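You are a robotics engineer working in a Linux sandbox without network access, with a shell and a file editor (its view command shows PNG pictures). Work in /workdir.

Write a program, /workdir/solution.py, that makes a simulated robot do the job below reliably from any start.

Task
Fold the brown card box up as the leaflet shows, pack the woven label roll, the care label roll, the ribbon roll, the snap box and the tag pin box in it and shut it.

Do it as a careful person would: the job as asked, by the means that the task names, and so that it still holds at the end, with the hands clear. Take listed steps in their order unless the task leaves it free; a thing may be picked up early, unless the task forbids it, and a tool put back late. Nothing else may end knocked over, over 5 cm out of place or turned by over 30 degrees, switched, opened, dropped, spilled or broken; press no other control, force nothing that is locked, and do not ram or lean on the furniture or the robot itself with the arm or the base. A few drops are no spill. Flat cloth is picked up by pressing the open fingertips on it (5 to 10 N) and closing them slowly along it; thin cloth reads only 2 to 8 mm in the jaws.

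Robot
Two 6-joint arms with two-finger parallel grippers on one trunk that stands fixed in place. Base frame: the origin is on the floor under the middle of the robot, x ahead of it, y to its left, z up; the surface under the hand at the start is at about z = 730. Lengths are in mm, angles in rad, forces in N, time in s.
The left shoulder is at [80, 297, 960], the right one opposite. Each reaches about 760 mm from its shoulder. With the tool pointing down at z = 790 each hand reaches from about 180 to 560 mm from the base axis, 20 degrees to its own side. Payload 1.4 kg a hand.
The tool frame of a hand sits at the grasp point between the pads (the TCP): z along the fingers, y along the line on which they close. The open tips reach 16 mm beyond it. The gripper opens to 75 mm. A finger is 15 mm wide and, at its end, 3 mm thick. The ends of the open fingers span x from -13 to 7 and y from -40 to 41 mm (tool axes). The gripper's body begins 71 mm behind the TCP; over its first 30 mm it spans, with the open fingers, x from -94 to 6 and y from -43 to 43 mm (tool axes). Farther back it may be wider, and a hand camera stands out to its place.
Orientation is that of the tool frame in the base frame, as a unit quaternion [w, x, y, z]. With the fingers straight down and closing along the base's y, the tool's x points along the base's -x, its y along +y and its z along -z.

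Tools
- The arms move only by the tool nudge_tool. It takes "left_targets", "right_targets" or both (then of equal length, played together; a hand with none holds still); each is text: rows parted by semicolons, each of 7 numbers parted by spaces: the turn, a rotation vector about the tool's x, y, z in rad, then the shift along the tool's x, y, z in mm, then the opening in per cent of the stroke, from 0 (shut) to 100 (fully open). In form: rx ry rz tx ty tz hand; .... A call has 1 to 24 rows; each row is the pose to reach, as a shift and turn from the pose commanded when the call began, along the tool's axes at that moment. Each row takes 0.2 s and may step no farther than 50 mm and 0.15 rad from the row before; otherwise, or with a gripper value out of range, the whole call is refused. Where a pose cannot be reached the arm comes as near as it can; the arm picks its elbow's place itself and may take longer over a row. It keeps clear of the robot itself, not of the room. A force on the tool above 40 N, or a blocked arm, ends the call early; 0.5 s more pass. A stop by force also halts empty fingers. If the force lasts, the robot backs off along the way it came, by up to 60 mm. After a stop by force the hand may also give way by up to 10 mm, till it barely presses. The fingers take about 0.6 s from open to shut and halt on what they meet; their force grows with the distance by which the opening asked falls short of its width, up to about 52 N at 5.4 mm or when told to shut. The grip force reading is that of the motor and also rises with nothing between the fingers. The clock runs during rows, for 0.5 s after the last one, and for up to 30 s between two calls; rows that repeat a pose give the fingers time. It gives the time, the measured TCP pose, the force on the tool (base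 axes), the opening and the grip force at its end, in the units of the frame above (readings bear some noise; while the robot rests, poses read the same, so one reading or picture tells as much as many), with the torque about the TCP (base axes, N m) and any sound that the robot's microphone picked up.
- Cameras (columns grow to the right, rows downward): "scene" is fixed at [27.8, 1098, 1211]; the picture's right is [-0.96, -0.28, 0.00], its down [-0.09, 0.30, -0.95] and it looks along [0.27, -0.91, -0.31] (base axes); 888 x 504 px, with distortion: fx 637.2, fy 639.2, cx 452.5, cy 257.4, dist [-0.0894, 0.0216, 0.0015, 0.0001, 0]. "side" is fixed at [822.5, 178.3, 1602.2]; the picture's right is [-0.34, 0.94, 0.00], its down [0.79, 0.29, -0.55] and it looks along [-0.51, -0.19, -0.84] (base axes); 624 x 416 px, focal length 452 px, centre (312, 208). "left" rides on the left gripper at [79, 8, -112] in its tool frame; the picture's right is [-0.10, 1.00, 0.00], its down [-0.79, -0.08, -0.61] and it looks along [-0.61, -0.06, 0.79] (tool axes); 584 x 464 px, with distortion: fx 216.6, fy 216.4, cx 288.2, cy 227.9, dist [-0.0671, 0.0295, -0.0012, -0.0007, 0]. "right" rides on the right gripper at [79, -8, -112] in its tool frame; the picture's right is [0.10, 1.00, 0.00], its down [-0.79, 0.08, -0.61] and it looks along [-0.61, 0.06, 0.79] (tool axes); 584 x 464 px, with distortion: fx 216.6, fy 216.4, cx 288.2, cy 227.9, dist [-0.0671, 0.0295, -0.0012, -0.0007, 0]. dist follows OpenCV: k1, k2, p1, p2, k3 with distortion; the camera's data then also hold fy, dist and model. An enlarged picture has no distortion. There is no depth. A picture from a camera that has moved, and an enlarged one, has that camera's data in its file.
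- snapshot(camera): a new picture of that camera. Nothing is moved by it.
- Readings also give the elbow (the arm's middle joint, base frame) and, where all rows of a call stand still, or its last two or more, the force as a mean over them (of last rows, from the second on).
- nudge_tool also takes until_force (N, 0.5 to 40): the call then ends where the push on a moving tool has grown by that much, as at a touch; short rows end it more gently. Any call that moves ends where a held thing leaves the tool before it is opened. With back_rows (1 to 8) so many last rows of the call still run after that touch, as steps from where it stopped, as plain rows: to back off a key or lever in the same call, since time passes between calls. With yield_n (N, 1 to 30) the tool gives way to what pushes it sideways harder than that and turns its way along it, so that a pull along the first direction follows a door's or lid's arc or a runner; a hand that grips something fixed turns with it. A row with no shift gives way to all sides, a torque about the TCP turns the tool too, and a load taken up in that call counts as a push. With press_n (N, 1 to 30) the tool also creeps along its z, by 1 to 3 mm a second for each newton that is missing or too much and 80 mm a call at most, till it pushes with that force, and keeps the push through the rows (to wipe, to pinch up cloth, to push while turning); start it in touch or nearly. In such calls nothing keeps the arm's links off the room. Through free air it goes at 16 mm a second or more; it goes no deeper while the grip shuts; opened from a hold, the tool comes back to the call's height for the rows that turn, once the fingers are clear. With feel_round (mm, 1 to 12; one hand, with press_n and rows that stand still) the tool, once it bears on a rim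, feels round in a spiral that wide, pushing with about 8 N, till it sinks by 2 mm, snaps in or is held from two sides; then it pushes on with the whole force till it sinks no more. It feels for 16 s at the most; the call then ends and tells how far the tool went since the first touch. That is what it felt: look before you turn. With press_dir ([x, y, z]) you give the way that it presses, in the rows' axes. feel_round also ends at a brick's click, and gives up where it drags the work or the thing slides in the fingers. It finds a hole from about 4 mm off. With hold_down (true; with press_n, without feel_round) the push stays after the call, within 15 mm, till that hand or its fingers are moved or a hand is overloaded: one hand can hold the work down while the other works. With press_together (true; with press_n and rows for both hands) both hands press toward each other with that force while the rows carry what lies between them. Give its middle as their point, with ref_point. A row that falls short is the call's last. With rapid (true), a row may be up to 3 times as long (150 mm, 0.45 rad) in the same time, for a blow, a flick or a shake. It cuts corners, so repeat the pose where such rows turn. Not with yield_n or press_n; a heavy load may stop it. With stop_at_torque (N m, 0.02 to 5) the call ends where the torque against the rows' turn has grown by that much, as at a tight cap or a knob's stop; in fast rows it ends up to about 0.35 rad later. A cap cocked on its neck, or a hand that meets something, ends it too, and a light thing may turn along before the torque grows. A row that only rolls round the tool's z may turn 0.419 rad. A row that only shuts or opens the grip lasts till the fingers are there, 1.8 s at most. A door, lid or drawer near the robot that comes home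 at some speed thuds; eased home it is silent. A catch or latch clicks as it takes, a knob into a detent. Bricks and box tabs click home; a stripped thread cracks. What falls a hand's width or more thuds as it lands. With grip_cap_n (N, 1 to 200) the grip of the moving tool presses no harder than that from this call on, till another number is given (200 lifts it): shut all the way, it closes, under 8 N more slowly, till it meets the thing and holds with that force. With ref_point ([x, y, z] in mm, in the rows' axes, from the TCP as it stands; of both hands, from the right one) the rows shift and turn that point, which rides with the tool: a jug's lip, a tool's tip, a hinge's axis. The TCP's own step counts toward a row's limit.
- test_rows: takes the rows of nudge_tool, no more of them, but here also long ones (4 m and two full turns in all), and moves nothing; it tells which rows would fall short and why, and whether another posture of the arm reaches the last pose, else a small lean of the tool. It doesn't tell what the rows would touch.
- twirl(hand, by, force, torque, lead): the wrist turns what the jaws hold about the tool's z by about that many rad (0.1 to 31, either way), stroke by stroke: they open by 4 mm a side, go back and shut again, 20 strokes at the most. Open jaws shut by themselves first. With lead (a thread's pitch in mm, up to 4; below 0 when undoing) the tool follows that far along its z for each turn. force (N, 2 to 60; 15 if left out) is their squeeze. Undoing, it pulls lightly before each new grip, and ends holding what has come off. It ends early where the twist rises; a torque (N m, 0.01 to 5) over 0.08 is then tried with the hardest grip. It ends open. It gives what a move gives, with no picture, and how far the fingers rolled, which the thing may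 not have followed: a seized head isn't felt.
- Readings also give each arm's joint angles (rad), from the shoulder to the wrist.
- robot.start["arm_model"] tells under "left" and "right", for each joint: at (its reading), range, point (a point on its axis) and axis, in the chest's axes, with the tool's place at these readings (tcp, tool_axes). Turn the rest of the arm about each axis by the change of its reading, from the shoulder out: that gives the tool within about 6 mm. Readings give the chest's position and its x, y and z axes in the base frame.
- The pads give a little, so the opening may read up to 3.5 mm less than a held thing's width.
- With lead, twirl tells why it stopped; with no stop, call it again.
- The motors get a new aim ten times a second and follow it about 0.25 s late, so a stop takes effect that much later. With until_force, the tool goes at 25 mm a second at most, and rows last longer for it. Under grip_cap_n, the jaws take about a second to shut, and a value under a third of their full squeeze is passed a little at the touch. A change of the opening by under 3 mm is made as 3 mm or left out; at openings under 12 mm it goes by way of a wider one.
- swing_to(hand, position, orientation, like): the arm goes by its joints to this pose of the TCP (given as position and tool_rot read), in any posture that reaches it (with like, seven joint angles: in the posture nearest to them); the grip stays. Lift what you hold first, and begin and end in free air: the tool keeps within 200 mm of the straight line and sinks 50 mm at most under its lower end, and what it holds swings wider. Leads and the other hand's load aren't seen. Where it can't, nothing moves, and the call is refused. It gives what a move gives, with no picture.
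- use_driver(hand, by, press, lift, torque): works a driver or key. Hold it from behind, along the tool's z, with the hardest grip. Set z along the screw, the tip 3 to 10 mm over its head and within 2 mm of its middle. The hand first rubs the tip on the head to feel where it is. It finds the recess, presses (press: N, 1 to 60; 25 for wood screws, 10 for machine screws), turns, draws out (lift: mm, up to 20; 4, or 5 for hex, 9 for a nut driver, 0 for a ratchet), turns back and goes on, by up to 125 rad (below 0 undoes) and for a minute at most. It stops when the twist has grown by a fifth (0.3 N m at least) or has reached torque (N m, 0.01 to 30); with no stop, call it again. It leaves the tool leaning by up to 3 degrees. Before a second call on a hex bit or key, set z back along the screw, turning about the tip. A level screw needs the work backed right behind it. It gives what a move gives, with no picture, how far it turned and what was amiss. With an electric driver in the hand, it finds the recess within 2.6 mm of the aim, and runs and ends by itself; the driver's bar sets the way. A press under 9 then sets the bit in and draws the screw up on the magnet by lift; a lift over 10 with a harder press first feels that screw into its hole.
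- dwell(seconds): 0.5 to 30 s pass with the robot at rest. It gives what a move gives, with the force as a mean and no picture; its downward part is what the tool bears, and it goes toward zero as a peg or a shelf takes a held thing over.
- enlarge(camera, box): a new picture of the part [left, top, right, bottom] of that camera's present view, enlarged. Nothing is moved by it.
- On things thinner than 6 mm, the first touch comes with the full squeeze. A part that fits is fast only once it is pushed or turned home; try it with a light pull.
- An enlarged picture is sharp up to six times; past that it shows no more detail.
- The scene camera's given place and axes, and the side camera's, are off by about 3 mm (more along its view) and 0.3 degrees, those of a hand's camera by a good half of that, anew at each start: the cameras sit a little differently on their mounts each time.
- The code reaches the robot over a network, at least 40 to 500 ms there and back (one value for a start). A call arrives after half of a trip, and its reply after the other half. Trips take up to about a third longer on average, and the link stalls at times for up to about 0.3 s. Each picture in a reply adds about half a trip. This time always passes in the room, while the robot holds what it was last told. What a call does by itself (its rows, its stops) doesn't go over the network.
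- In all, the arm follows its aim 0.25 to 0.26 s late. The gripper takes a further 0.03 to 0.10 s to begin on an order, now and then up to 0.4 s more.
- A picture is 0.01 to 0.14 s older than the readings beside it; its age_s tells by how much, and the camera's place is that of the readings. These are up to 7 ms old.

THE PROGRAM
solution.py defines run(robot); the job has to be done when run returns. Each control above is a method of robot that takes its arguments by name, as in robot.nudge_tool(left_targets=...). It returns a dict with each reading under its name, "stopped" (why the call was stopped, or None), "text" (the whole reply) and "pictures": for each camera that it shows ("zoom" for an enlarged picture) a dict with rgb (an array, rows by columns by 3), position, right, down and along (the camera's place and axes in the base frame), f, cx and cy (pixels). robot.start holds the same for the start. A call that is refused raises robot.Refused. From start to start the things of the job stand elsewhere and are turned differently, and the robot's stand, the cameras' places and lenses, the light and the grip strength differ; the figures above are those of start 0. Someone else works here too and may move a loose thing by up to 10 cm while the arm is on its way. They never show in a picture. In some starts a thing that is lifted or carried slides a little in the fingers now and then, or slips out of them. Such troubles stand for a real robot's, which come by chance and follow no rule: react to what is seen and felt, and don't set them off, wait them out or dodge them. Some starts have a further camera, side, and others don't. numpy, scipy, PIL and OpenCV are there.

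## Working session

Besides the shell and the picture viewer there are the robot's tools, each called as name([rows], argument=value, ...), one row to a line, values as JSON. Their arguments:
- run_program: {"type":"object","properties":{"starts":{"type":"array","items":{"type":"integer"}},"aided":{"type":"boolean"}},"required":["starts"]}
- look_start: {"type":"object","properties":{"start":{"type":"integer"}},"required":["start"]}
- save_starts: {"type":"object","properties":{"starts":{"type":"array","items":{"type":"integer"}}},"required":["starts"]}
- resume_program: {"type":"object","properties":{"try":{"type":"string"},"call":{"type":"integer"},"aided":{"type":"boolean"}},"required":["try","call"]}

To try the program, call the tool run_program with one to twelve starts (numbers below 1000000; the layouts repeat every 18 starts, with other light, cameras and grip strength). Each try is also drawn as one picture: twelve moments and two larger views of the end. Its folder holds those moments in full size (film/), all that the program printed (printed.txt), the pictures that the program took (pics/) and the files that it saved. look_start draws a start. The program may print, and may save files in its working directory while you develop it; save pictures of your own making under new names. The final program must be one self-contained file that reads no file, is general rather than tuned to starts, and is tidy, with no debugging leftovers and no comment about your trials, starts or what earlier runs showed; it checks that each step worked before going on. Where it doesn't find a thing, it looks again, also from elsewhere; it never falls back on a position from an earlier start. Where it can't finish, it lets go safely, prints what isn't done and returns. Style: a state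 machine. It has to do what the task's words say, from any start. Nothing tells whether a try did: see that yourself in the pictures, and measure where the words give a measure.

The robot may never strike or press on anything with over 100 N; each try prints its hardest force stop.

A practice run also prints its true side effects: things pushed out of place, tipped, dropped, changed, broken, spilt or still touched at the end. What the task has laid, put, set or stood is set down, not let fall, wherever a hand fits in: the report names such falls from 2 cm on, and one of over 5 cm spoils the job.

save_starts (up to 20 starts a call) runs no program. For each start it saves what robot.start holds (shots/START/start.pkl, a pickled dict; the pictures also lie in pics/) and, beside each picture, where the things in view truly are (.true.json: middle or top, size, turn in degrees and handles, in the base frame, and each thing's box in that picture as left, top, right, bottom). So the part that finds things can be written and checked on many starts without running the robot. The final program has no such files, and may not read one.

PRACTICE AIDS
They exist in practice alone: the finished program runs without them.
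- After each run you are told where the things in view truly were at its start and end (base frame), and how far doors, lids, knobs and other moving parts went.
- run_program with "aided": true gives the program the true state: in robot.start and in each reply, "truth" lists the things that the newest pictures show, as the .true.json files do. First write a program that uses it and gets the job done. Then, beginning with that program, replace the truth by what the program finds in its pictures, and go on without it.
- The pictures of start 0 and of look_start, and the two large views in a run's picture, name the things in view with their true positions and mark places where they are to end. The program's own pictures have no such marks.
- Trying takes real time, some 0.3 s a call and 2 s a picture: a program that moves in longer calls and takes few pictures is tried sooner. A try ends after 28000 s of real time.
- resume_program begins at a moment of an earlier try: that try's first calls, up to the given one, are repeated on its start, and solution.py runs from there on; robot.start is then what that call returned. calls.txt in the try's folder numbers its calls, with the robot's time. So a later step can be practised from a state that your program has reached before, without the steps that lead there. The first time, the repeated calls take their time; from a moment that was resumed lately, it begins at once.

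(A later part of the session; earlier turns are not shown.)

```bash
cd /workdir; cat src/6_folding.py | head -230
```

```text
"§ Folding"
"# A grip says where along a crease a hand works, how it leans along the crease (a tangent), which of its two possible rolls it has, and how far it tilts to get under a panel's edge."
Grip=namedtuple('Grip','station lean roll tilt',defaults=[0])
"# For a panel that is prised off the table: its depth, the moment that folds it (N mm), and the places along its crease to work at."
Leaf=namedtuple('Leaf','depth moment stations')
LEAVES={'right side':Leaf(45.2,250,(-25,0,25)),'left side':Leaf(45.2,250,(-25,0,25)),'right wing':Leaf(36.5,195,(0,13,26)),'left wing':Leaf(36.5,195,(0,-13,-26)),'flap':Leaf(36.7,230,(-55,-25,0,25,55))}
LEANS=(-0.3,-0.15,0,0.15,0.3)
def grips(stations,leans=LEANS,tilts=(0,)): return[Grip(*values) for values in product(stations,leans,(1,-1),tilts)]
def grip_cost(grip): return 80*grip.lean**2+abs(grip.station)/15
def finger(crease,grip,x,z,force=None,width=0,tilt=0,outer=False):
    """The step that puts one fingertip's inner edge at (x, z) in a crease's frame, pushing with force (x, z).

    The finger is the one nearer to the parent panel's middle, or else the outer one.
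    """
    along=unit([tilt,grip.lean,-1]);closing=unit(np.array([1,0,0])-along*along[0])
    edge=np.array([x,grip.station,z+6*abs(grip.lean)]);centre=edge+closing*width/2*(-1 if outer else 1)
    pose=crease@axes_frame(grip.roll*closing,along,centre-16*along)
    force=None if force is None else crease[:3,:3]@[force[0],0,force[1]]
    return Step(pose,width,force,apply(crease,[x,grip.station,z]))
def astride(crease,grip,angle,depth,width,offset=0):
    """The step with the jaws astride a panel that stands at an angle, the TCP at depth from its crease."""
    c,s=cos_sin(angle);normal=np.array([-s,0,c])
    centre=depth*np.array([c,0,s])+[0,grip.station,0]+offset*normal
    return Step(crease@axes_frame(grip.roll*normal,-unit([c,grip.lean,s]),centre),width)
LAG=np.array([7,7,0.05])
def slide_box(cell,goal):
    """Slide and turn the box towards a pose, with one fingertip pressed on each of its ends."""
    belief=cell.belief;flat=belief.angle('front')<4
    fronts=product((-55,0,55),(-140,) if flat else(-20,15));backs=product((-45,0,45),(165,200))
    ends=[(list(fronts),9 if flat else 6),(list(backs),9 if flat else 12)]
    def way(choice,start,end,n):
        spot,hand,out,side,force=choice;poses=np.linspace(start,end,n)
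        return[pressing(leaning(hand,apply(box_frame(pose),[*spot,HALF_CARD]),out,MIRROR[hand]*side),force) for pose in poses]
    def key_steps(choice):
        steps=way(choice,start,end,2);return steps+[steps[0].up(60)]
    start=belief.part('box');change=np.r_[goal[:2]-start[:2],wrap(goal[2]-start[2])];obstacles=belief.standing()
    change+=np.clip(change/3,-LAG,LAG)
    for part in(1,0.6,0.3):
        end=start+part*change;options=[[],[]]
        for found,(spots,force) in zip(options,ends):
            spots=[spot for spot in spots if min(apply(box_frame(pose),[*spot,0])[0] for pose in(start,end))>cell.near_edge+10]
            for hand in HANDS:
                choices=[c for c in product(spots,[hand],(0,0.25,0.5),(0,0.25),[force]) if cell.rate(hand,key_steps(c)[::2],obstacles)[0]>3]
                found+=cell.options(choices,key_steps,lambda c:abs(c[0][0])/10+(10*c[2]+5*c[3])-abs(c[0][1])/10,(),[hand])
            found.sort(key=lambda option:-option.value)
        if all(found and found[0].slack>5 for found in options): break
    choices={option.hand:option.choice for option in cell.team(*options)[:2]}
    cell.travel({hand:key_steps(choice)[-1] for hand,choice in choices.items()});cell.look(*HANDS)
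    start=belief.part('box');n=int(max(np.hypot(*(end-start)[:2])/14,abs(end-start)[2]/0.06))+3
    ways={hand:way(choice,start,end,n) for hand,choice in choices.items()};drag={}
    cell.move_both({hand:[steps[0].up(10),steps[0].slack(),steps[0]] for hand,steps in ways.items()},hold=1)
    for hand,steps in ways.items():
        run=tip_of(steps[-1].pose)-tip_of(steps[0].pose);drag[hand]=0.42*choices[hand][-1]*run/max(np.linalg.norm(run),25)
    cell.move_both({hand:[step.adding(drag[hand]) for step in steps[1:]] for hand,steps in ways.items()},150,hold=1)
    for _ in range(3):
        lags={hand:(tip_of(ways[hand][-1].pose)-tip_of(cell.pose(hand)))[:2] for hand in HANDS}
        if max(map(np.linalg.norm,lags.values()))<9: break
        for hand in HANDS:
            give=compliance(hand,cell.joints(hand),tip_of(cell.pose(hand)))[:2,:2]
            drag[hand][:2]+=0.8*np.linalg.solve(give,lags[hand])
            drag[hand]*=min(1,0.7*choices[hand][-1]/np.linalg.norm(drag[hand]))
        cell.move_both({hand:[ways[hand][-1].adding(drag[hand])] for hand in HANDS},hold=1)
    release={}
    for hand in HANDS:
        pose=raised(cell.pose(hand),ways[hand][-1].pose[2,3]-cell.pose(hand)[2,3]);press=pressing(pose,choices[hand][-1])
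        cell.wanted[hand]=cell.wanted[hand]._replace(q=belief.motor_angles(hand,pose))
        release[hand]=[press,press,press.slack(),press.up(10),press.up(65)]
    cell.move_both(release);belief.expect('box',end-np.clip((end-start)/4,-LAG,LAG),LAG)
def tow_box(cell,goal):
    """Take the locked front wall by its faces, and draw the box to a pose."""
    belief=cell.belief;wall=inverse(belief.box())@belief.crease('front');start=belief.part('box')
    def at(grip,pose,width): return astride(box_frame(pose)@wall,grip,90,41,width,3)
    def key_steps(grip): return[step for pose in(start,goal) for step in(at(grip,pose,34),at(grip,pose,34).up(50))]
    goal=np.r_[goal[:2],start[2]+wrap(goal[2]-start[2])];choices=grips((-30,0,30),(-0.5,-0.25,0,0.25,0.5))
    plan=cell.best(cell.options(choices,key_steps,lambda grip:30*grip.lean**2+abs(grip.station)/10,np.zeros((0,3))))
    hand,grip=plan.hand,plan.choice
    cell.approach(hand,at(grip,start,34),height=50);start=belief.part('box')
    cell.move(hand,[at(grip,start,34)],hold=1);cell.move(hand,[at(grip,start,0)],hold=5,grip_cap_n=20)
    if cell.opening(hand)<3: raise Trouble('the front wall was missed')
    cell.move(hand,[at(grip,pose,0) for pose in np.linspace(start,goal,4)[1:]],70,0.3)
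    end=at(grip,goal,34);end=end._replace(pose=cell.creep(hand,end._replace(width=0))@end.pose)
    cell.move(hand,[end]*4+[end.up(60)]);belief.expect('box',goal,LAG)
def prise(cell,name):
    """Break a flat panel's crease: one finger stands on its parent, the other lifts the panel's edge."""
    belief=cell.belief;crease=belief.crease(name);depth,_,stations=LEAVES[name]
    inset=min(25,66-depth);pinch=13 if name in SIDES else 15 if name in WINGS else 18;pivot=11
    def stand(grip,tilt,width,jaws,press=0,share=0,z=HALF_CARD):
        step=finger(crease,grip,-inset,z,(-min(4,pinch/4) if press and not jaws else 0,-press),width,np.tan(np.radians(tilt)))
        point=apply(crease,[share*width-inset,grip.station+6*np.sign(grip.lean),0])
        return step._replace(width=jaws,point=point)
    def key_steps(grip): return[stand(grip,-2,OPEN,OPEN,PRESS,0.2),stand(grip,12,62,62,PRESS),stand(grip,-2,OPEN,OPEN,z=55)]
    choices=grips(stations+(-48,48)*(name in SIDES),(-0.25,-0.15,-0.07,0,0.07,0.15,0.25))
    plan=cell.best(cell.options(choices,key_steps,lambda grip:abs(grip.station)/15+90*abs(grip.lean),cell.obstacles()))
    hand,grip=plan.hand,plan.choice;level=-2.6-cell.variety*cell.random.uniform(0,0.15)
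    cell.approach(hand,stand(grip,level,OPEN,OPEN),height=55);crease=belief.crease(name)
    crease=cell.creep(hand,stand(grip,level,OPEN,OPEN,z=10))@crease
    cell.move(hand,[stand(grip,level,OPEN,OPEN),stand(grip,level,OPEN,OPEN,6,0.4)],40,hold=1)
    crease=belief.crease(name);cell.move(hand,[stand(grip,level,OPEN,OPEN,PRESS,0.4)],40,hold=1)
    held=False
    for again in(True,False):
        cell.move(hand,[stand(grip,level,inset+depth,0,PRESS,0.45)],40,hold=4,grip_cap_n=9)
        cell.move(hand,[stand(grip,level,inset+depth,0,PRESS,0.2)],40,hold=1,grip_cap_n=pinch)
        caught=cell.opening(hand);inset=float(np.clip(caught-depth,15,38))
        rock=[stand(grip,tilt,caught-tilt/4,0,PRESS) for tilt in np.linspace(level,pivot,5)[1:]]
        cell.move(hand,rock,60,0.4,hold=2);holds=cell.opening(hand)>max(depth+3,caught-10);held|=holds
        opened=rock[-1]._replace(width=OPEN)
        if not(again and holds and inset<OPEN-depth-7): break
        cell.move(hand,[opened,stand(grip,pivot,OPEN,OPEN,PRESS),stand(grip,level,OPEN,OPEN,PRESS,0.4)],40,0.2,hold=1)
    away=[opened,opened._replace(force=opened.force/2),stand(grip,pivot,OPEN,OPEN,5),stand(grip,pivot,OPEN,OPEN,z=10),stand(grip,0,OPEN,OPEN,z=60)]
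    cell.move(hand,away,90,0.4);belief.expect(name,7*held,5)
    return held
def bend(cell,name,final):
    """Push a prised panel over to an angle, or flat on its parent, while the other hand holds the box."""
    belief=cell.belief;crease=belief.crease(name);depth,moment,stations=LEAVES[name]
    bite=7.5 if name in SIDES else 10;reach=depth-bite;first=max(0,belief.angle(name));width=OPEN if first<40 else 50;flatten=final>150
    def at(grip,x,z,force=None):
        return finger(crease,grip,x,z,force,width,-np.interp(x/depth,[0.4,0.9],[0.12,grip.tilt]),outer=True)
    def heave(grip,angle):
        """While the panel is low, it is friction on its edge that takes it up."""
        c,s=cos_sin(angle);push=np.interp(angle,[15,35],[1.6,1.2]);lift=(min(1,(angle-first+2)/14)-push*s)/c
        return at(grip,depth*c,low+depth*(s-cos_sin(first)[1]),moment/depth*np.array([-push,lift]))
    def arc(grip,angle):
        m=moment*(1 if first<25 else np.clip((angle-first+15)/(0.67*first+25),0.1,1));c,s=cos_sin(angle)
        if angle<90:
            push=m*np.interp(angle,[10,50,78,90],[1.45/depth,1/depth,0.8/depth,0.8/reach])
            return at(grip,depth*c+HALF_CARD*s,min(depth*s-min(bite,9),reach),(-push,0.3*m/depth*c))
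        push=m/reach*np.interp(angle,[90,120,150],[0.82,0.7,0.3])
        return at(grip,reach*c+HALF_CARD*s,reach*s-HALF_CARD*c,(-push,m/reach*c))
    def angle_at(point):
        x,_,z=apply(inverse(crease),point)
        return np.degrees(np.arccos(min(1,(x-1.2)/depth)) if x>1.2 else np.arctan2(max(z,1),x)+HALF_CARD/reach)
    def flat(grip,angle=165,force=24,slant=14):
        c,s=cos_sin(slant);return arc(grip,angle).slack().adding(force*(1 if name in SIDES else 0.8)*crease[:3,:3]@[-s,0,-c])
    def key_steps(grip):
        return[heave(grip,first) if first<25 else at(grip,outside,low,(-7,0)),arc(grip,100),at(grip,10,85),flat(grip) if flatten else arc(grip,final+25)]
    c,s=cos_sin(first);outside,low=max(0,depth*c)+9,-HALF_CARD if first<25 else min(depth*s-bite-2,reach-1)
    moving=[NAMES[i] for i in CARRIED[name]];obstacles=cell.obstacles(skip=moving)
    choices=grips(stations,tilts=(0.12,0.2) if first<25 else(0.12,))
    workers=cell.options(choices,key_steps,lambda grip:grip_cost(grip)-25*grip.tilt,obstacles)
    if name=='flap': spots={(x,y):(170-y)/2 for x in(-55,-30,0,30,55) for y in(130,150,170)}
    else:
        sideways={-50:0,50:0,**({-85:12,85:12} if name in SIDES else{})}
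        spots={tuple(apply(inverse(belief.box())@crease,[-x,y,0])[:2]):cost for x in(95,130,165) for y,cost in sideways.items()}
    helpers=cell.holders(spots,obstacles,moment/depth*crease[:3,0],cost_of=spots.get)
    worker,helper,_=cell.team(workers,helpers);hand,grip=worker.hand,worker.choice
    hold_down=cell.approach(hand,at(grip,outside,low),pressing(helper.choice[0]));crease=belief.crease(name)
    cell.descend(hand,[at(grip,outside,low+8*(first<25))],hold_down)
    if first<25:
        touch=at(grip,outside,low,(0,-5));cell.move(hand,[touch.slack(),touch._replace(force=touch.force/2),touch],20,hold=1)
        crease=raised(crease,np.clip(cell.reached(hand,touch)[2]-touch.point[2]+0.5,-6,6))
        shove=[at(grip,outside-9,low,(-part*moment/depth,-2.5)) for part in(0.5,1,1.6,1.6)]
        cell.braced(hand,shove+[heave(grip,angle) for angle in np.arange(first,36,2.5)],hold_down,speed=30)
    target=min(final,122 if name in SIDES else 145);angle=swing(cell,hand,hold_down,crease,lambda angle:arc(grip,angle),angle_at,max(first,35),target)
    away=[at(grip,0,depth+8 if angle>110 else reach),at(grip,30,depth+5),at(grip,30,85)]
    if flatten and angle>target-15:
        presses=[flat(grip,133,8,40)]*(name in SIDES)+[flat(grip,143,12,27),flat(grip,150,23,21),flat(grip,165,24,13)]
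        cell.braced(hand,presses,hold_down,speed=12,hold=5);angle=168
        away=[at(grip,-reach,6),at(grip,-0.6*reach,reach)]+away
    cell.braced(hand,away,hold_down);cell.let_go(OTHER[hand])
    belief.expect(name,max(first,sprung_back(angle)),6)
def sprung_back(angle): return 0.6*(angle-10)
def swing(cell,hand,hold_down,crease,arc,angle_at,angle,final):
    """Swing a panel along an arc, pushing the harder the more it lags. Returns the angle that it reached."""
    extra=np.zeros(2);goal=angle
    def directions(angle):
        c,s=cos_sin(max(angle,75));return crease[:3,:3]@np.array([[-s,c],[0,0],[c,s]])
    for _ in range(int((final-angle)/20)+7):
        previous,goal=goal,min(final,max(angle+20,goal-5))
        way=np.linspace(max(min(previous,goal),angle),goal,4)[1:]
        cell.braced(hand,[arc(a).adding(directions(a)@extra) for a in way],hold_down,speed=60)
        step=arc(goal);point=cell.reached(hand,step);angle=angle_at(point)
        if angle>final-7: break
        axes=directions((angle+goal)/2);give=axes.T@compliance(hand,cell.joints(hand),point)@axes
        change=np.linalg.solve(give,axes.T@(step.point-point))*[1,0.5*(angle>35)]
        extra=np.clip(extra+change,[-6,-2.5],[6,2.5])
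    return angle
"# Points on the shut fingers, from the middle of their tips."
SHUT_FINGERS=np.array([(6-t*(12+0.85*d),y*(1.5+0.14*d),-d) for d in range(0,57,8) for t in(0,0.25,0.5,0.75,1) for y in(1,-1)])
def fold_ear(cell,name,final):
    """Sweep an ear of a standing side inwards with shut fingers, lifting it so that it clears the floor."""
    belief=cell.belief;crease=belief.crease(name);depth=58 if 'front' in name else 52;reach=depth-11
    sx,sy=(1 if 'right' in name else -1),(-1 if 'front' in name else 1)
    upright=belief.crease(name,{PANELS[name].parent:90});first=belief.angle(name)
    def contact(choice,angle,crease):
        """Rotation and tip of the hand, the ear's normal, how the push would tip the side, and its lever."""
        R=rot_z(choice[1]*np.radians(angle)*sx*sy)@choice[0];c,s=cos_sin(angle)
        outward,normal=crease[:3,:3]@[c,0,s],crease[:3,:3]@[-s,0,c];up=np.sign(crease[2,1])*crease[:3,1]
        points=SHUT_FINGERS@R.T;lever,lead,height=reach+points@outward,points@normal,11+points@up
        touching=(lever<depth+2)&(height<46-np.maximum(0,lever-depth+20)/2)
        front=lead[touching].max();touching&=lead>front-0.7
        tip=crease[:3,3]+reach*outward-12*up-normal*(front+HALF_CARD);tip[2]=max(tip[2],TABLE+11)
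        return R,tip,normal,c*(height/np.maximum(lever,5))[touching].max(),lever[touching].min()
    def at(choice,angle,force=0,gap=0):
        R,tip,normal=contact(choice,angle,crease)[:3];lift=np.interp(angle,[-5,25,70,120],[0,1,1,0])*UP
        tip=tip-gap*normal+5*lift
        return Step(frame(R,tip-16*R[:,2]),0,force*(normal+0.8*lift),tip)
    def key_steps(choice):
        start=at(choice,first,gap=9).slack();return[start,at(choice,70).slack(),at(choice,final,2.5),start.up(60)]
    obstacles=cell.obstacles(skip=[name]);workers=[]
    for hand in HANDS:
        choices=[]
        for out,side,roll,follow in product((-0.15,0,0.2,0.4,0.6,0.8),(-0.4,-0.2,0,0.2,0.4),0.45*np.arange(-4,5),(0,0.4,0.8)):
            choice=(leaning(hand,apply(crease,[25,0,25]),out,side,roll)[:3,:3],follow)
            tipping=max(contact(choice,angle,upright)[3] for angle in(10,30,50))
            lever=tipping<0.8 and min(contact(choice,angle,crease)[4] for angle in(80,110,final))
            if lever>20: choices.append((*choice,4*abs(out)+6*abs(side)+35*tipping+0.3*(reach-lever)))
        workers+=cell.options(choices,key_steps,lambda choice:choice[2],obstacles,[hand])
    spots=[(-40*sx,-35*sy),(0,-35*sy),(-40*sx,0)]
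    if sy<0 or belief.angle('front')<5: spots+=[(x*sx,150 if sy<0 else -95) for x in(0,-50)]
    worker,helper,_=cell.team(sorted(workers,key=lambda option:-option.value),cell.holders(spots,cell.obstacles()))
    hand,choice=worker.hand,worker.choice
    hold_down=cell.approach(hand,at(choice,first,gap=9),pressing(helper.choice[0]));crease=belief.crease(name)
    cell.descend(hand,[at(choice,first,gap=9)],hold_down)
    stages=[[at(choice,angle,2) for angle in angles] for angles in(np.linspace(first,100,14),np.linspace(110,final,4))]
    cell.follow(hand,stages,tolerance=7,most=5,tries=2,speed=50);cell.stay(hand,2)
    cell.move(hand,[at(choice,115,1),at(choice,85),at(choice,55),at(choice,55).up(60)]);cell.let_go(OTHER[hand])
    belief.expect(name,sprung_back(final+5),6);belief.loosen(PANELS[name].parent,4)
def set_panel(cell,name,to,leave):
    """Take a standing panel by its faces, tilt it to one angle and leave it at another."""
    belief=cell.belief;crease=belief.crease(name);first=np.clip(belief.angle(name),75,100);depth=LEAVES[name].depth-19
    def key_steps(grip):
        start=astride(crease,grip,first,depth,34);return[start,astride(crease,grip,to,depth,3),start.up(55)]
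    choices=grips(LEAVES[name].stations,(-0.5,-0.25,0,0.25,0.5))
    plan=cell.best(cell.options(choices,key_steps,lambda grip:30*grip.lean**2+abs(grip.station)/10,cell.obstacles(skip=[name])))
    hand,grip=plan.hand,plan.choice
    cell.approach(hand,astride(crease,grip,first,depth,34),height=55);crease=belief.crease(name)
    def at(angle,width,down=0): return astride(crease,grip,angle,depth,width).adding(-down*UP)
    cell.move(hand,[at(first,34)],hold=1)
    cell.move(hand,[at(first,0)]*4+[at(to,0,2)]*3,150,grip_cap_n=20)
    cell.move(hand,[at(leave,0,1)]*2+[at(leave,30)]*3+[at(leave,30).up(60)],100)
```

```bash
cd /workdir; cat src/7_packing.py src/8_job.py
```

```text
"§ Moving the items"
SURE=0.8
PLAY=11
AMPLE=14
CLEAR=38
CARRY_HEIGHTS=(35,62,90,130,180)
GRASP_LEANS=(-15,0,8,16,24,31,37,42,47)
class Hold(namedtuple('Hold','name hand lean turn')):
    """How a hand holds an item: the fingers lean by so many degrees, in a plane turned from the item's x."""
    def span(self): return ITEMS[self.name].size[int(abs(np.cos(self.turn))>0.7)]
    def bearing(self,point): return np.arctan2(point[1]+MIRROR[self.hand]*300,point[0]-60)
    def roll(self,place): return wrap(yaw_of(place)+self.turn-self.bearing(place[:3,3]))
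    def step(self,point,yaw,width):
        """The jaws round the item when the middle of its underside is at point."""
        c,s=cos_sin(self.lean);ahead=rot_z(yaw)[:,0];along=s*ahead-c*UP
        tip=point+4*s*ahead+(7+3*abs(s))*UP
        return Step(tool(tip,along,-ahead),width)
    def at(self,place,width): return self.step(place[:3,3],yaw_of(place)+self.turn,width)
def hold_slack(cell,hold,place,obstacles):
    """The slack with which a hand can pick an item up at a place, or set it down there."""
    if abs(hold.roll(place))>1.9: return -99
    step=hold.at(place,hold.span()+PLAY);slack=cell.rate(hold.hand,[step,step.up(70)],obstacles)[0]
    return min(slack,2*finger_gap(step,obstacles)-4,AMPLE)
def hold_value(cell,hold,place,slack):
    awkward=abs(hold.lean)/8+abs(hold.roll(place))
    return slack+2*min(slack-3,0)-awkward-cell.variety*cell.random.random()
def spot_items(cell,picture,names,middle,half):
    """Look for items round a point, on the table and in the box. Returns the sure finds as (score, place)."""
    camera=cell.belief.camera(picture);finds={}
    for name in names:
        score,place=find_item(name,picture,camera,middle,half,TABLE)
        if score>=SURE and cell.is_over_floor(place):
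            score,place=find_item(name,picture,camera,place[:3,3],(15,15),TABLE+2*HALF_CARD)
        if score>=SURE: finds[name]=(score,place)
    return finds
def search(cell,names):
    """Look over the table from one place after another until the items are found. Returns those missing."""
    best={};names=list(names)
    for name in names: cell.forget(name)
    for x,sideways,lean in((490,125,0.45),(480,340,0.45),(400,125,0),(380,340,0),(520,220,0.7)):
        height=max(TABLE+165,cell.obstacles()[:,2].max(initial=0)+50)
        goals={hand:cell.viewpoint(hand,[x,-MIRROR[hand]*sideways,height],lean) for hand in HANDS}
        for picture in cell.pictures_from(goals):
            eye=cell.belief.camera(picture)[:3,3]
            for name,(score,place) in spot_items(cell,picture,names,eye+[110+160*lean,0,0],(230,260)).items():
                value=min(score,1.3)-np.linalg.norm(place[:3,3]-eye)/500
                if value>best.get(name,(-np.inf,))[0]: best[name]=(value,place)
        if len(best)==len(names) and(sideways>300 or min(value for value,_ in best.values())>0.5): break
    for name,(_,place) in best.items(): cell.note(name,place)
    return[name for name in names if name not in best]
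def slot_places(cell,hold):
    """The free slots with the ways to lie in them, as (place, cost). The awkward near slot goes first."""
    item=ITEMS[hold.name];taken=[local[:2,3] for name,local in cell.packed.items() if name!=hold.name]
    room=cdist(item.slots,taken+[(0,999)]).min(1);box=cell.belief.box()
    slots=[slot for slot,gap in zip(item.slots,room) if gap>=min(47,room.max())]
    turns=np.radians(np.arange(0,360,15 if item.is_round else 180))
    return[(box@frame(rot_z(turn),[*slot,HALF_CARD]),slot[0]*box[0,0]/12) for slot,turn in product(slots,turns)]
def spare_places(cell,name,origin,zone,later):
    """Free places on the table outside a zone, as (place, cost). They should be handy among later obstacles."""
    x,y=np.meshgrid(np.arange(cell.far_bound-42,max(300,cell.near_edge+60),-12),np.arange(cell.right_bound+65,cell.left_bound-50,12))
    spots=np.c_[x.ravel(),y.ravel()];others=[place[:2,3] for place in cell.items.values()]
    room=np.minimum(cdist(spots,zone).min(1)-CLEAR-4,cdist(spots,others+[(0,0)]).min(1)-70)
    reach=np.hypot(spots[:,0]-60,np.abs(spots[:,1])-300)
    costs=np.maximum(0,20-room)/4+np.maximum(0,reach-540)/8+np.linalg.norm(spots-origin,axis=1)/80;chosen=[]
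    for i in np.argsort(costs):
        if room[i]>0 and reach[i]<660 and all(np.linalg.norm(spots[i]-spots[j])>45 for j in chosen): chosen.append(i)
    is_round=ITEMS[name].is_round;places=[]
    holds=[Hold(name,hand,lean,np.radians(turn)) for hand,lean,turn in product(HANDS,(0,16,24),range(0,360,30) if is_round else(90,270))]
    for i in chosen[:22]:
        for yaw in range(0,360,30):
            place=frame(rot_z(np.radians(yaw)),[*spots[i],TABLE])
            if yaw==0 or not is_round: ease=max(hold_slack(cell,hold,place,later) for hold in holds)
            places.append((place,costs[i]+np.clip(8-ease,0,14)))
    return places
def best_place(cell,hold,spare):
    """The best place for a held item, in a slot or else among some spare places, as (slack, value, place)."""
    obstacles=cell.obstacles(skip=[hold.name]);best=(-99,-np.inf,None)
    for place,cost in sorted(slot_places(cell,hold) if spare is None else spare,key=lambda entry:entry[1]):
        if AMPLE-cost<best[1]: break
        slack=hold_slack(cell,hold,place,obstacles);value=hold_value(cell,hold,place,slack)-cost
        if slack>-15 and value>best[1]: best=(slack,value,place)
    return best
def plan_hold(cell,name,spare=None):
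    """The best hold for taking an item to a slot, or to a spare place. Returns it with its slack."""
    place=cell.places()[name];obstacles=cell.obstacles(skip=[name]);best=(-np.inf,None,-99);picks={}
    for hand,lean,turn in product(HANDS,GRASP_LEANS,np.arange(0,360,15 if ITEMS[name].is_round else 90)):
        hold=Hold(name,hand,lean,np.radians(turn));slack=hold_slack(cell,hold,place,obstacles)
        value=hold_value(cell,hold,place,slack);kind=(hand,lean,hold.span())
        if slack>-15 and value>picks.get(kind,(-np.inf,))[0]: picks[kind]=(value,hold,slack)
    for value,hold,slack in picks.values():
        slack_there,value_there,_=best_place(cell,hold,spare)
        if value+value_there>best[0]: best=(value+value_there,hold,min(slack,slack_there))
    return best[1:]
def is_held(cell,hold): return -7<cell.opening(hold.hand)-hold.span()<4
def pick_up(cell,hold):
    """Look at an item from close by, take it, and check that it is in the jaws."""
    name,hand=hold.name,hold.hand;planned=place=cell.places()[name]
    obstacles=cell.obstacles(skip=[name])
    width=next((w for w in(OPEN,hold.span()+20) if finger_gap(hold.at(place,w),obstacles)>6),hold.span()+PLAY)
    cell.travel({hand:hold.at(place,width).up(90),OTHER[hand]:None})
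    for height in(90,50):
        cell.move(hand,[hold.at(place,width).up(height)],hold=1);picture=cell.snapshot(hand)
        finds=spot_items(cell,picture,[name],place[:3,3],(30,30)) or spot_items(cell,picture,[name],place[:3,3],(130,130))
        if not finds and height<90: break
        if not finds: cell.forget(name);raise Moved(f'the {name} is not where it was')
        place=finds[name][1];turned=wrap(2*(yaw_of(place)-yaw_of(planned)))/2*(not ITEMS[name].is_round)
        place=frame(rot_z(yaw_of(planned)+turned),place[:3,3]);cell.note(name,place)
        if apart(place,planned)[0]>16 or abs(turned)>0.2: raise Moved(f'the {name} has moved')
    step=hold.at(place,width);step=step._replace(pose=cell.creep(hand,step.up(26))@step.pose)
    cell.move(hand,[step],50,hold=1)
    if cell.pose(hand)[2,3]>hold.at(place,width).pose[2,3]+8: raise Trouble(f'the fingers did not get round the {name}')
    cell.move(hand,[step._replace(width=0)],hold=6,grip_cap_n=14)
    if not is_held(cell,hold): raise Trouble(f'the {name} was missed')
    cell.hold=hold;cell.forget(name)
    return place
def carry_way(cell,hold,start,end):
    """Steps from one place to above another, each as low as the things on the way allow."""
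    obstacles=cell.obstacles();tall=obstacles[obstacles[:,2]>TABLE+55];detours=[[]];m=MIRROR[hold.hand]
    if len(tall):
        passes=sorted((tall[:,1].min()-25,tall[:,1].max()+35),key=lambda y:abs(y-start[1,3]))
        detours+=[[(tall[:,0].max()+66,y) for y in ys] for ys in(passes,passes[1:])]
    def at(point,roll,lean,height):
        return hold._replace(lean=lean).step(np.r_[point,TABLE+height],hold.bearing(point)+roll,0)
    def value_of(step):
        step=step._replace(width=hold.span())
        return min(0,cell.rate(hold.hand,[step],obstacles)[0]-6,finger_gap(step,obstacles)-8)-(step.pose[2,3]-TABLE)/20
    def lowest(point,roll,lean):
        least=obstacles[np.linalg.norm(obstacles[:,:2]-point,axis=1)<ITEMS[hold.name].size[0]/2+26,2].max(initial=0)-TABLE+12+abs(lean-hold.lean)/4
        heights=[height for height in CARRY_HEIGHTS if height>=least] or[least]
        return max(heights,key=lambda height:value_of(at(point,roll,lean,height)))
    best=(-np.inf,None)
    for(more_roll,lean),detour in product(((0,hold.lean),(0,28),(0.45*m,28),(0.8*m,28)),detours):
        corners=np.array([start[:2,3],*detour,end[:2,3]])
        legs=[np.linspace(a,b,int(np.linalg.norm(b-a)/22)+2)[1:] for a,b in zip(corners,corners[1:])]
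        points=np.vstack([corners[:1],*legs]);midway=np.minimum(1,2.2*np.sin(np.linspace(0,np.pi,len(points))))
        rolls=np.linspace(hold.roll(start),hold.roll(end),len(points))+midway*more_roll
        stations=list(zip(points,rolls,hold.lean+midway*(lean-hold.lean)))
        index=np.arange(len(stations))
        heights=([lowest(*station) for station in stations]-25*np.abs(index[:,None]-index)).max(1)
        steps=[at(*station,height) for station,height in zip(stations,heights)]
        values=[value_of(step) for step in steps];value=min(values)+sum(values)/16
        if value>best[0]: best=(value,steps)
        if min(values)>-4.8: break
    return best[1]
def set_down(cell,start,spare):
    """Carry the held item to a slot, or to a spare place, and let go once it stands."""
    hold=cell.hold;hand=hold.hand;place=best_place(cell,hold,spare)[2]
    if place is None: raise Trouble(f'there is no place for the {hold.name}')
    way=carry_way(cell,hold,start,place)
    cell.move(hand,way[:1],60,carrying=True);cell.move(hand,way[1:],130,0.7,carrying=True)
    if spare is None:
        before=cell.belief.box();cell.look(hand);place=cell.belief.box()@inverse(before)@place
    if not is_held(cell,hold): raise Trouble(f'the {hold.name} has slipped out')
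    step=hold.at(place,0);above=62 if spare is None else 25
    step=step._replace(pose=cell.creep(hand,step.up(above),carrying=True)@step.pose)
    cell.move(hand,[step.up(10)],60,carrying=True)
    cell.move(hand,[step.adding(-1.5*UP)],30,hold=1,carrying=True)
    if cell.pose(hand)[2,3]>hold.at(place,0).pose[2,3]+13: raise Trouble(f'the {hold.name} met something on its way down')
    opened=step._replace(width=hold.span()+PLAY);cell.hold=None;cell.note(hold.name,place)
    cell.move(hand,[step]+[opened]*4+[opened.up(25),opened.up(80)],60)
def fits(name,local):
    """Whether an item at this place in the box's frame leaves room for the lid's wings and flap."""
    x,y,_=apply(local,item_outline(name)).T
    return np.abs(x).max()<89 and y.min()>-54 and y.max()<65
"§ The job"
class GiveUp(Exception):
    """A step has failed too often."""
WINDOWS={**dict.fromkeys(SIDES,(83,125)),**dict.fromkeys(EARS[:2],(80,110)),**dict.fromkeys(EARS[2:],(86,125)),**dict.fromkeys(WINGS,(87,125)),'flap':(50,150)}
"# Where the box lies for each stage: its least x, its least distance from the table's edge, how far it lies to the side that its front faces, and by how many degrees its lid is turned away from the robot. Panels on the robot's side need table under their edges."
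STAGES={'near side':(400,150,25,4),'walls':(372,48,42,5),'front':(374,55,12,4),'near wing':(395,97,105,15),'cover':(382,55,92,-3),'contents':(380,70,25,4)}
class Job:
    """The state machine. Each state makes one move, checks its outcome and names the state to go on with."""
    def __init__(self,robot):
        self.cell=Cell(robot);self.belief=self.cell.belief
        self.tries=Counter();self.prised=set();self.in_doubt=();self.stage=None;self.state=self.survey
    def run(self):
        shaken=False
        while self.state:
            try:
                if shaken: self.recover()
                shaken=False;self.state=self.state()
            except Trouble as trouble:
                print(f'{self.state.__name__}: {trouble}');shaken=True
                self.attempt('get past '+self.state.__name__,16)
    def attempt(self,what,limit):
        """Count a try at something. Later tries choose more freely among the ways to do it."""
        self.cell.variety=min(12,5*self.tries[what]);self.tries[what]+=1
        if self.tries[what]>limit: raise GiveUp(f'could not {what}')
    def recover(self):
        self.cell.withdraw()
        if self.state!=self.survey and not self.cell.hold: self.check_creases()
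    def work_on(self,*creases):
        """Mark creases as unknown until they have been measured again."""
        self.in_doubt=creases
    def check_creases(self):
        self.cell.observe(*self.in_doubt);self.in_doubt=()
    def is_set(self,name): return WINDOWS[name][0]<=self.belief.angle(name)<=WINDOWS[name][1]
    def nearest_first(self,names): return sorted(names,key=lambda name:self.belief.crease(name)[0,3])
    def work_pose(self,stage):
        """Where the box is to lie for a stage, turned the way that is nearer to how it lies now."""
        cell=self.cell;least_x,from_edge,y,turn=STAGES[stage];x=max(least_x,cell.near_edge+from_edge)
        if np.cos(self.belief.part('box')[2])<0: return np.array([x,y,np.radians(180+turn)])
        return np.array([x,min(-y,cell.left_bound-290),np.radians(-turn)])
    def position(self,stage):
        """Bring the box to its place for a stage. Once there, it may drift farther while the work goes well."""
        goal=self.work_pose(stage);leeway=1.7 if stage==self.stage and not self.cell.variety else 1
        for _ in range(5):
            x,y,turn=self.belief.part('box')-goal;near=stage.startswith('near')
            if -13*leeway<x<(12+18*near)*leeway and abs(y)<20*leeway and abs(wrap(turn))<0.1*leeway: break
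            if self.make_room([goal],CLEAR-12): continue
            (tow_box if self.belief.angle('front')>80 else slide_box)(self.cell,goal);self.cell.observe();leeway*=1.15
        self.stage=stage
    def zone(self,goals):
        """Points on the table that the box covers on its way to some poses."""
        start=self.belief.part('box');points=fold_points(panel_frames(self.belief.angles()),FACE_PANEL,FACE_POINT)[::2]
        changes=[np.r_[goal[:2]-start[:2],wrap(goal[2]-start[2])] for goal in goals]
        poses=[start+t*change for change in changes for t in np.linspace(0,1,6)]
        return np.vstack([apply(box_frame(pose),points)[:,:2] for pose in poses or[start]])
    def in_the_way(self,goals,margin):
        zone=self.zone(goals);gaps={name:cdist([place[:2,3]],zone).min() for name,place in self.cell.items.items()}
        return sorted((name for name in gaps if gaps[name]<margin),key=lambda name:-self.cell.items[name][0,3])
    def make_room(self,goals,margin):
        """Move one item that is in the way to a free spot. Returns whether there was any."""
        names=self.in_the_way(goals,margin)
        if names: self.attempt(f'move the {names[0]} aside',7);self.set_aside(names[0],self.zone(goals))
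        return bool(names)
    def spare_places(self,name,origin,zone):
        folded={**dict.fromkeys(CREASES,90),'back':46,'lid':0,'flap':65}
        later=apply(box_frame(self.work_pose('contents'))@inverse(self.belief.box()),self.belief.standing(folded))
        return spare_places(self.cell,name,origin[:2,3],zone,np.r_[later,self.cell.obstacles(skip=[name,*NAMES])])
    def set_aside(self,name,zone):
        spare=self.spare_places(name,self.cell.items[name],zone);hold,_=plan_hold(self.cell,name,spare)
        if hold is None: raise Trouble(f'no way to move the {name} was found')
        set_down(self.cell,pick_up(self.cell,hold),spare)
    def tend_items(self):
        """Set down an item that a trouble has left in a hand, and look for those that are lost."""
        cell=self.cell
        if cell.hold and is_held(cell,cell.hold):
            hold=cell.hold;start=cell.aim(hold.hand)@inverse(hold.at(frame(),0).pose)
            fits_in=self.state==self.pack and best_place(cell,hold,None)[0]>-3 and self.tries['get past pack']%3
            set_down(cell,start,None if fits_in else self.spare_places(hold.name,start,self.zone([self.work_pose('contents')])))
        cell.hold=None;lost=[name for name in ITEMS if name not in cell.places()]
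        if lost and(missing:=search(cell,lost)): raise Trouble(f'the {missing[0]} was not found')
    def survey(self):
        """Find the blank and the items, and learn the arms' errors from views of the blank."""
        cell,belief=self.cell,self.belief;self.attempt('find the box and the items',4)
        pictures=[cell.snapshot(camera) for camera in('scene',*HANDS)]
        belief.forget();belief.expect('box',belief.locate(pictures)[0],[25,25,0.1])
        for picture in pictures: belief.align(picture)
        if not cell.calibrate(): return self.survey
        blank=apply(belief.box(),RIM_POINT)
        self.tend_items();items=np.array([place[:2,3] for place in cell.items.values()])
        cell.near_edge=blank[:,0].min()+25;cell.far_bound=max(items[:,0].max()+45,630)
        cell.right_bound=min(items[:,1].min(),-360)-70;cell.left_bound=max(items[:,1].max()+60,blank[:,1].max()+20,230)
        return self.clear
    def clear(self):
        """Move items that lie where the blank is to be folded."""
        self.tend_items()
        return self.clear if self.make_room([self.work_pose('near side'),self.work_pose('walls')],CLEAR) else self.sides
    def raise_leaf(self,name,final,stage):
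        self.attempt(f'fold the {name}',10);self.tend_items();self.position(stage);self.work_on(*(NAMES[i] for i in CARRIED[name]))
        if self.belief.angle(name)>=20 or name in self.prised:
            self.prised.discard(name);bend(self.cell,name,final);self.check_creases();return
        if not prise(self.cell,name): self.check_creases()
        if self.belief.angle(name)>4.5: self.prised.add(name)
        self.work_on()
    def sides(self):
        for name,stage in zip(self.nearest_first(SIDES),('near side','walls')):
            if not self.is_set(name): self.raise_leaf(name,170,stage);return self.sides
        return self.ears
    def ears(self):
        """Turn the four ears in, and leave the sides upright."""
        for name in EARS[::-1]:
            if not self.is_set(name) and self.tries[f'fold the {name}']<4:
                self.attempt(f'fold the {name}',4);self.position('walls');self.work_on(*(NAMES[i] for i in CARRIED[PANELS[name].parent]))
                fold_ear(self.cell,name,158 if 'front' in name else 161);self.check_creases()
                return self.ears
        for name in SIDES:
            if not 85<self.belief.angle(name)<96 and not self.tries[f'right the {name}']:
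                self.attempt(f'right the {name}',3);self.work_on(name);set_panel(self.cell,name,95,90);self.check_creases()
                return self.ears
        return self.front
    def front(self):
        """Raise the front wall, and roll it over the ears until its tabs click."""
        cell=self.cell;self.attempt('lock the front wall',8);self.position('front');self.work_on(*FRONT_WALL)
        if self.belief.angle('front')<20: lift_front(cell,False);lift_front(cell,True)
        else: roll_front(cell)
        if cell.clicks:
            self.work_on('front');seat_front(cell);self.check_creases()
            if self.belief.angle('front')>80: return self.cover
            cell.clicks=0;self.work_on(*FRONT_WALL)
        self.check_creases()
        return self.front
    def cover(self):
        """Crease the lid's wings and its flap."""
        for name,final,stage in zip((*self.nearest_first(WINGS),'flap'),(170,170,125),('near wing','cover','cover')):
            if not self.is_set(name): self.raise_leaf(name,final,stage);return self.cover
        return self.back
    def back(self):
        angle=self.belief.angle('back')
        if angle>38: return self.pack
        self.attempt('raise the back wall',7);self.position('contents');self.work_on('back','lid')
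        if angle<15: lift_back(self.cell)
        else: Lid(self.cell).raise_back()
        self.check_creases()
        return self.back
    def pack(self):
        """Put the next item in its slot, by way of a nearer spot if need be, and look into the box."""
        cell=self.cell;self.tend_items()
        name=next((name for name in ITEMS if name not in cell.packed or not fits(name,cell.packed[name])),None)
        if name is None: return self.shut
        self.attempt(f'pack the {name}',9);self.position('contents');hold,slack=plan_hold(cell,name)
        if slack<2 and name in cell.items and self.tries[f'pack the {name}']%3: self.set_aside(name,self.zone([]));return self.pack
        if hold is None: raise Trouble(f'no way to pack the {name} was found')
        set_down(cell,pick_up(cell,hold),None);self.check_contents()
        return self.pack
    def check_contents(self):
        cell=self.cell;names=list(cell.packed);pictures=cell.observe()
        finds=[spot_items(cell,picture,names,self.belief.box()[:3,3],(110,110)) for picture in pictures]
        for name in names:
            cell.forget(name);seen=[found[name] for found in finds if name in found]
            if seen: cell.note(name,max(seen,key=lambda find:find[0])[1])
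    def gape(self): return 180-self.belief.angle('back')-self.belief.angle('lid')
    def shut(self):
        self.attempt('shut the lid',8)
        if self.gape()>50: self.position('contents')
        self.work_on('back','lid','flap')
        if self.gape()<12: press_lid(self.cell)
        else: Lid(self.cell).shut()
        return self.check
    def check(self):
        """Let the card settle with the hands off, and see that the lid has stayed down."""
        self.cell.travel(dict.fromkeys(HANDS));self.cell.call('dwell',seconds=5);self.check_creases()
        if self.gape()>(3 if self.tries['shut the lid']<3 else 6) or self.belief.angle('flap')<75: return self.shut
        self.cell.travel(dict.fromkeys(HANDS))
        return None
    def abandon(self,reason):
        """Let go safely and tell what is left to do."""
        with suppress(Trouble): self.cell.withdraw()
        with suppress(Trouble):
            if self.cell.hold: self.tend_items()
        with suppress(Trouble): self.cell.travel(dict.fromkeys(HANDS))
        unpacked=', '.join(name for name in ITEMS if name not in self.cell.packed) or 'nothing'
        print(f'Not done: {reason} (state {self.state.__name__}). The box is not shut. Still to pack: {unpacked}.')
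def run(robot):
    job=Job(robot)
    try: job.run()
    except GiveUp as reason: job.abandon(reason)
    else: print('The box is folded, packed and shut.')
```

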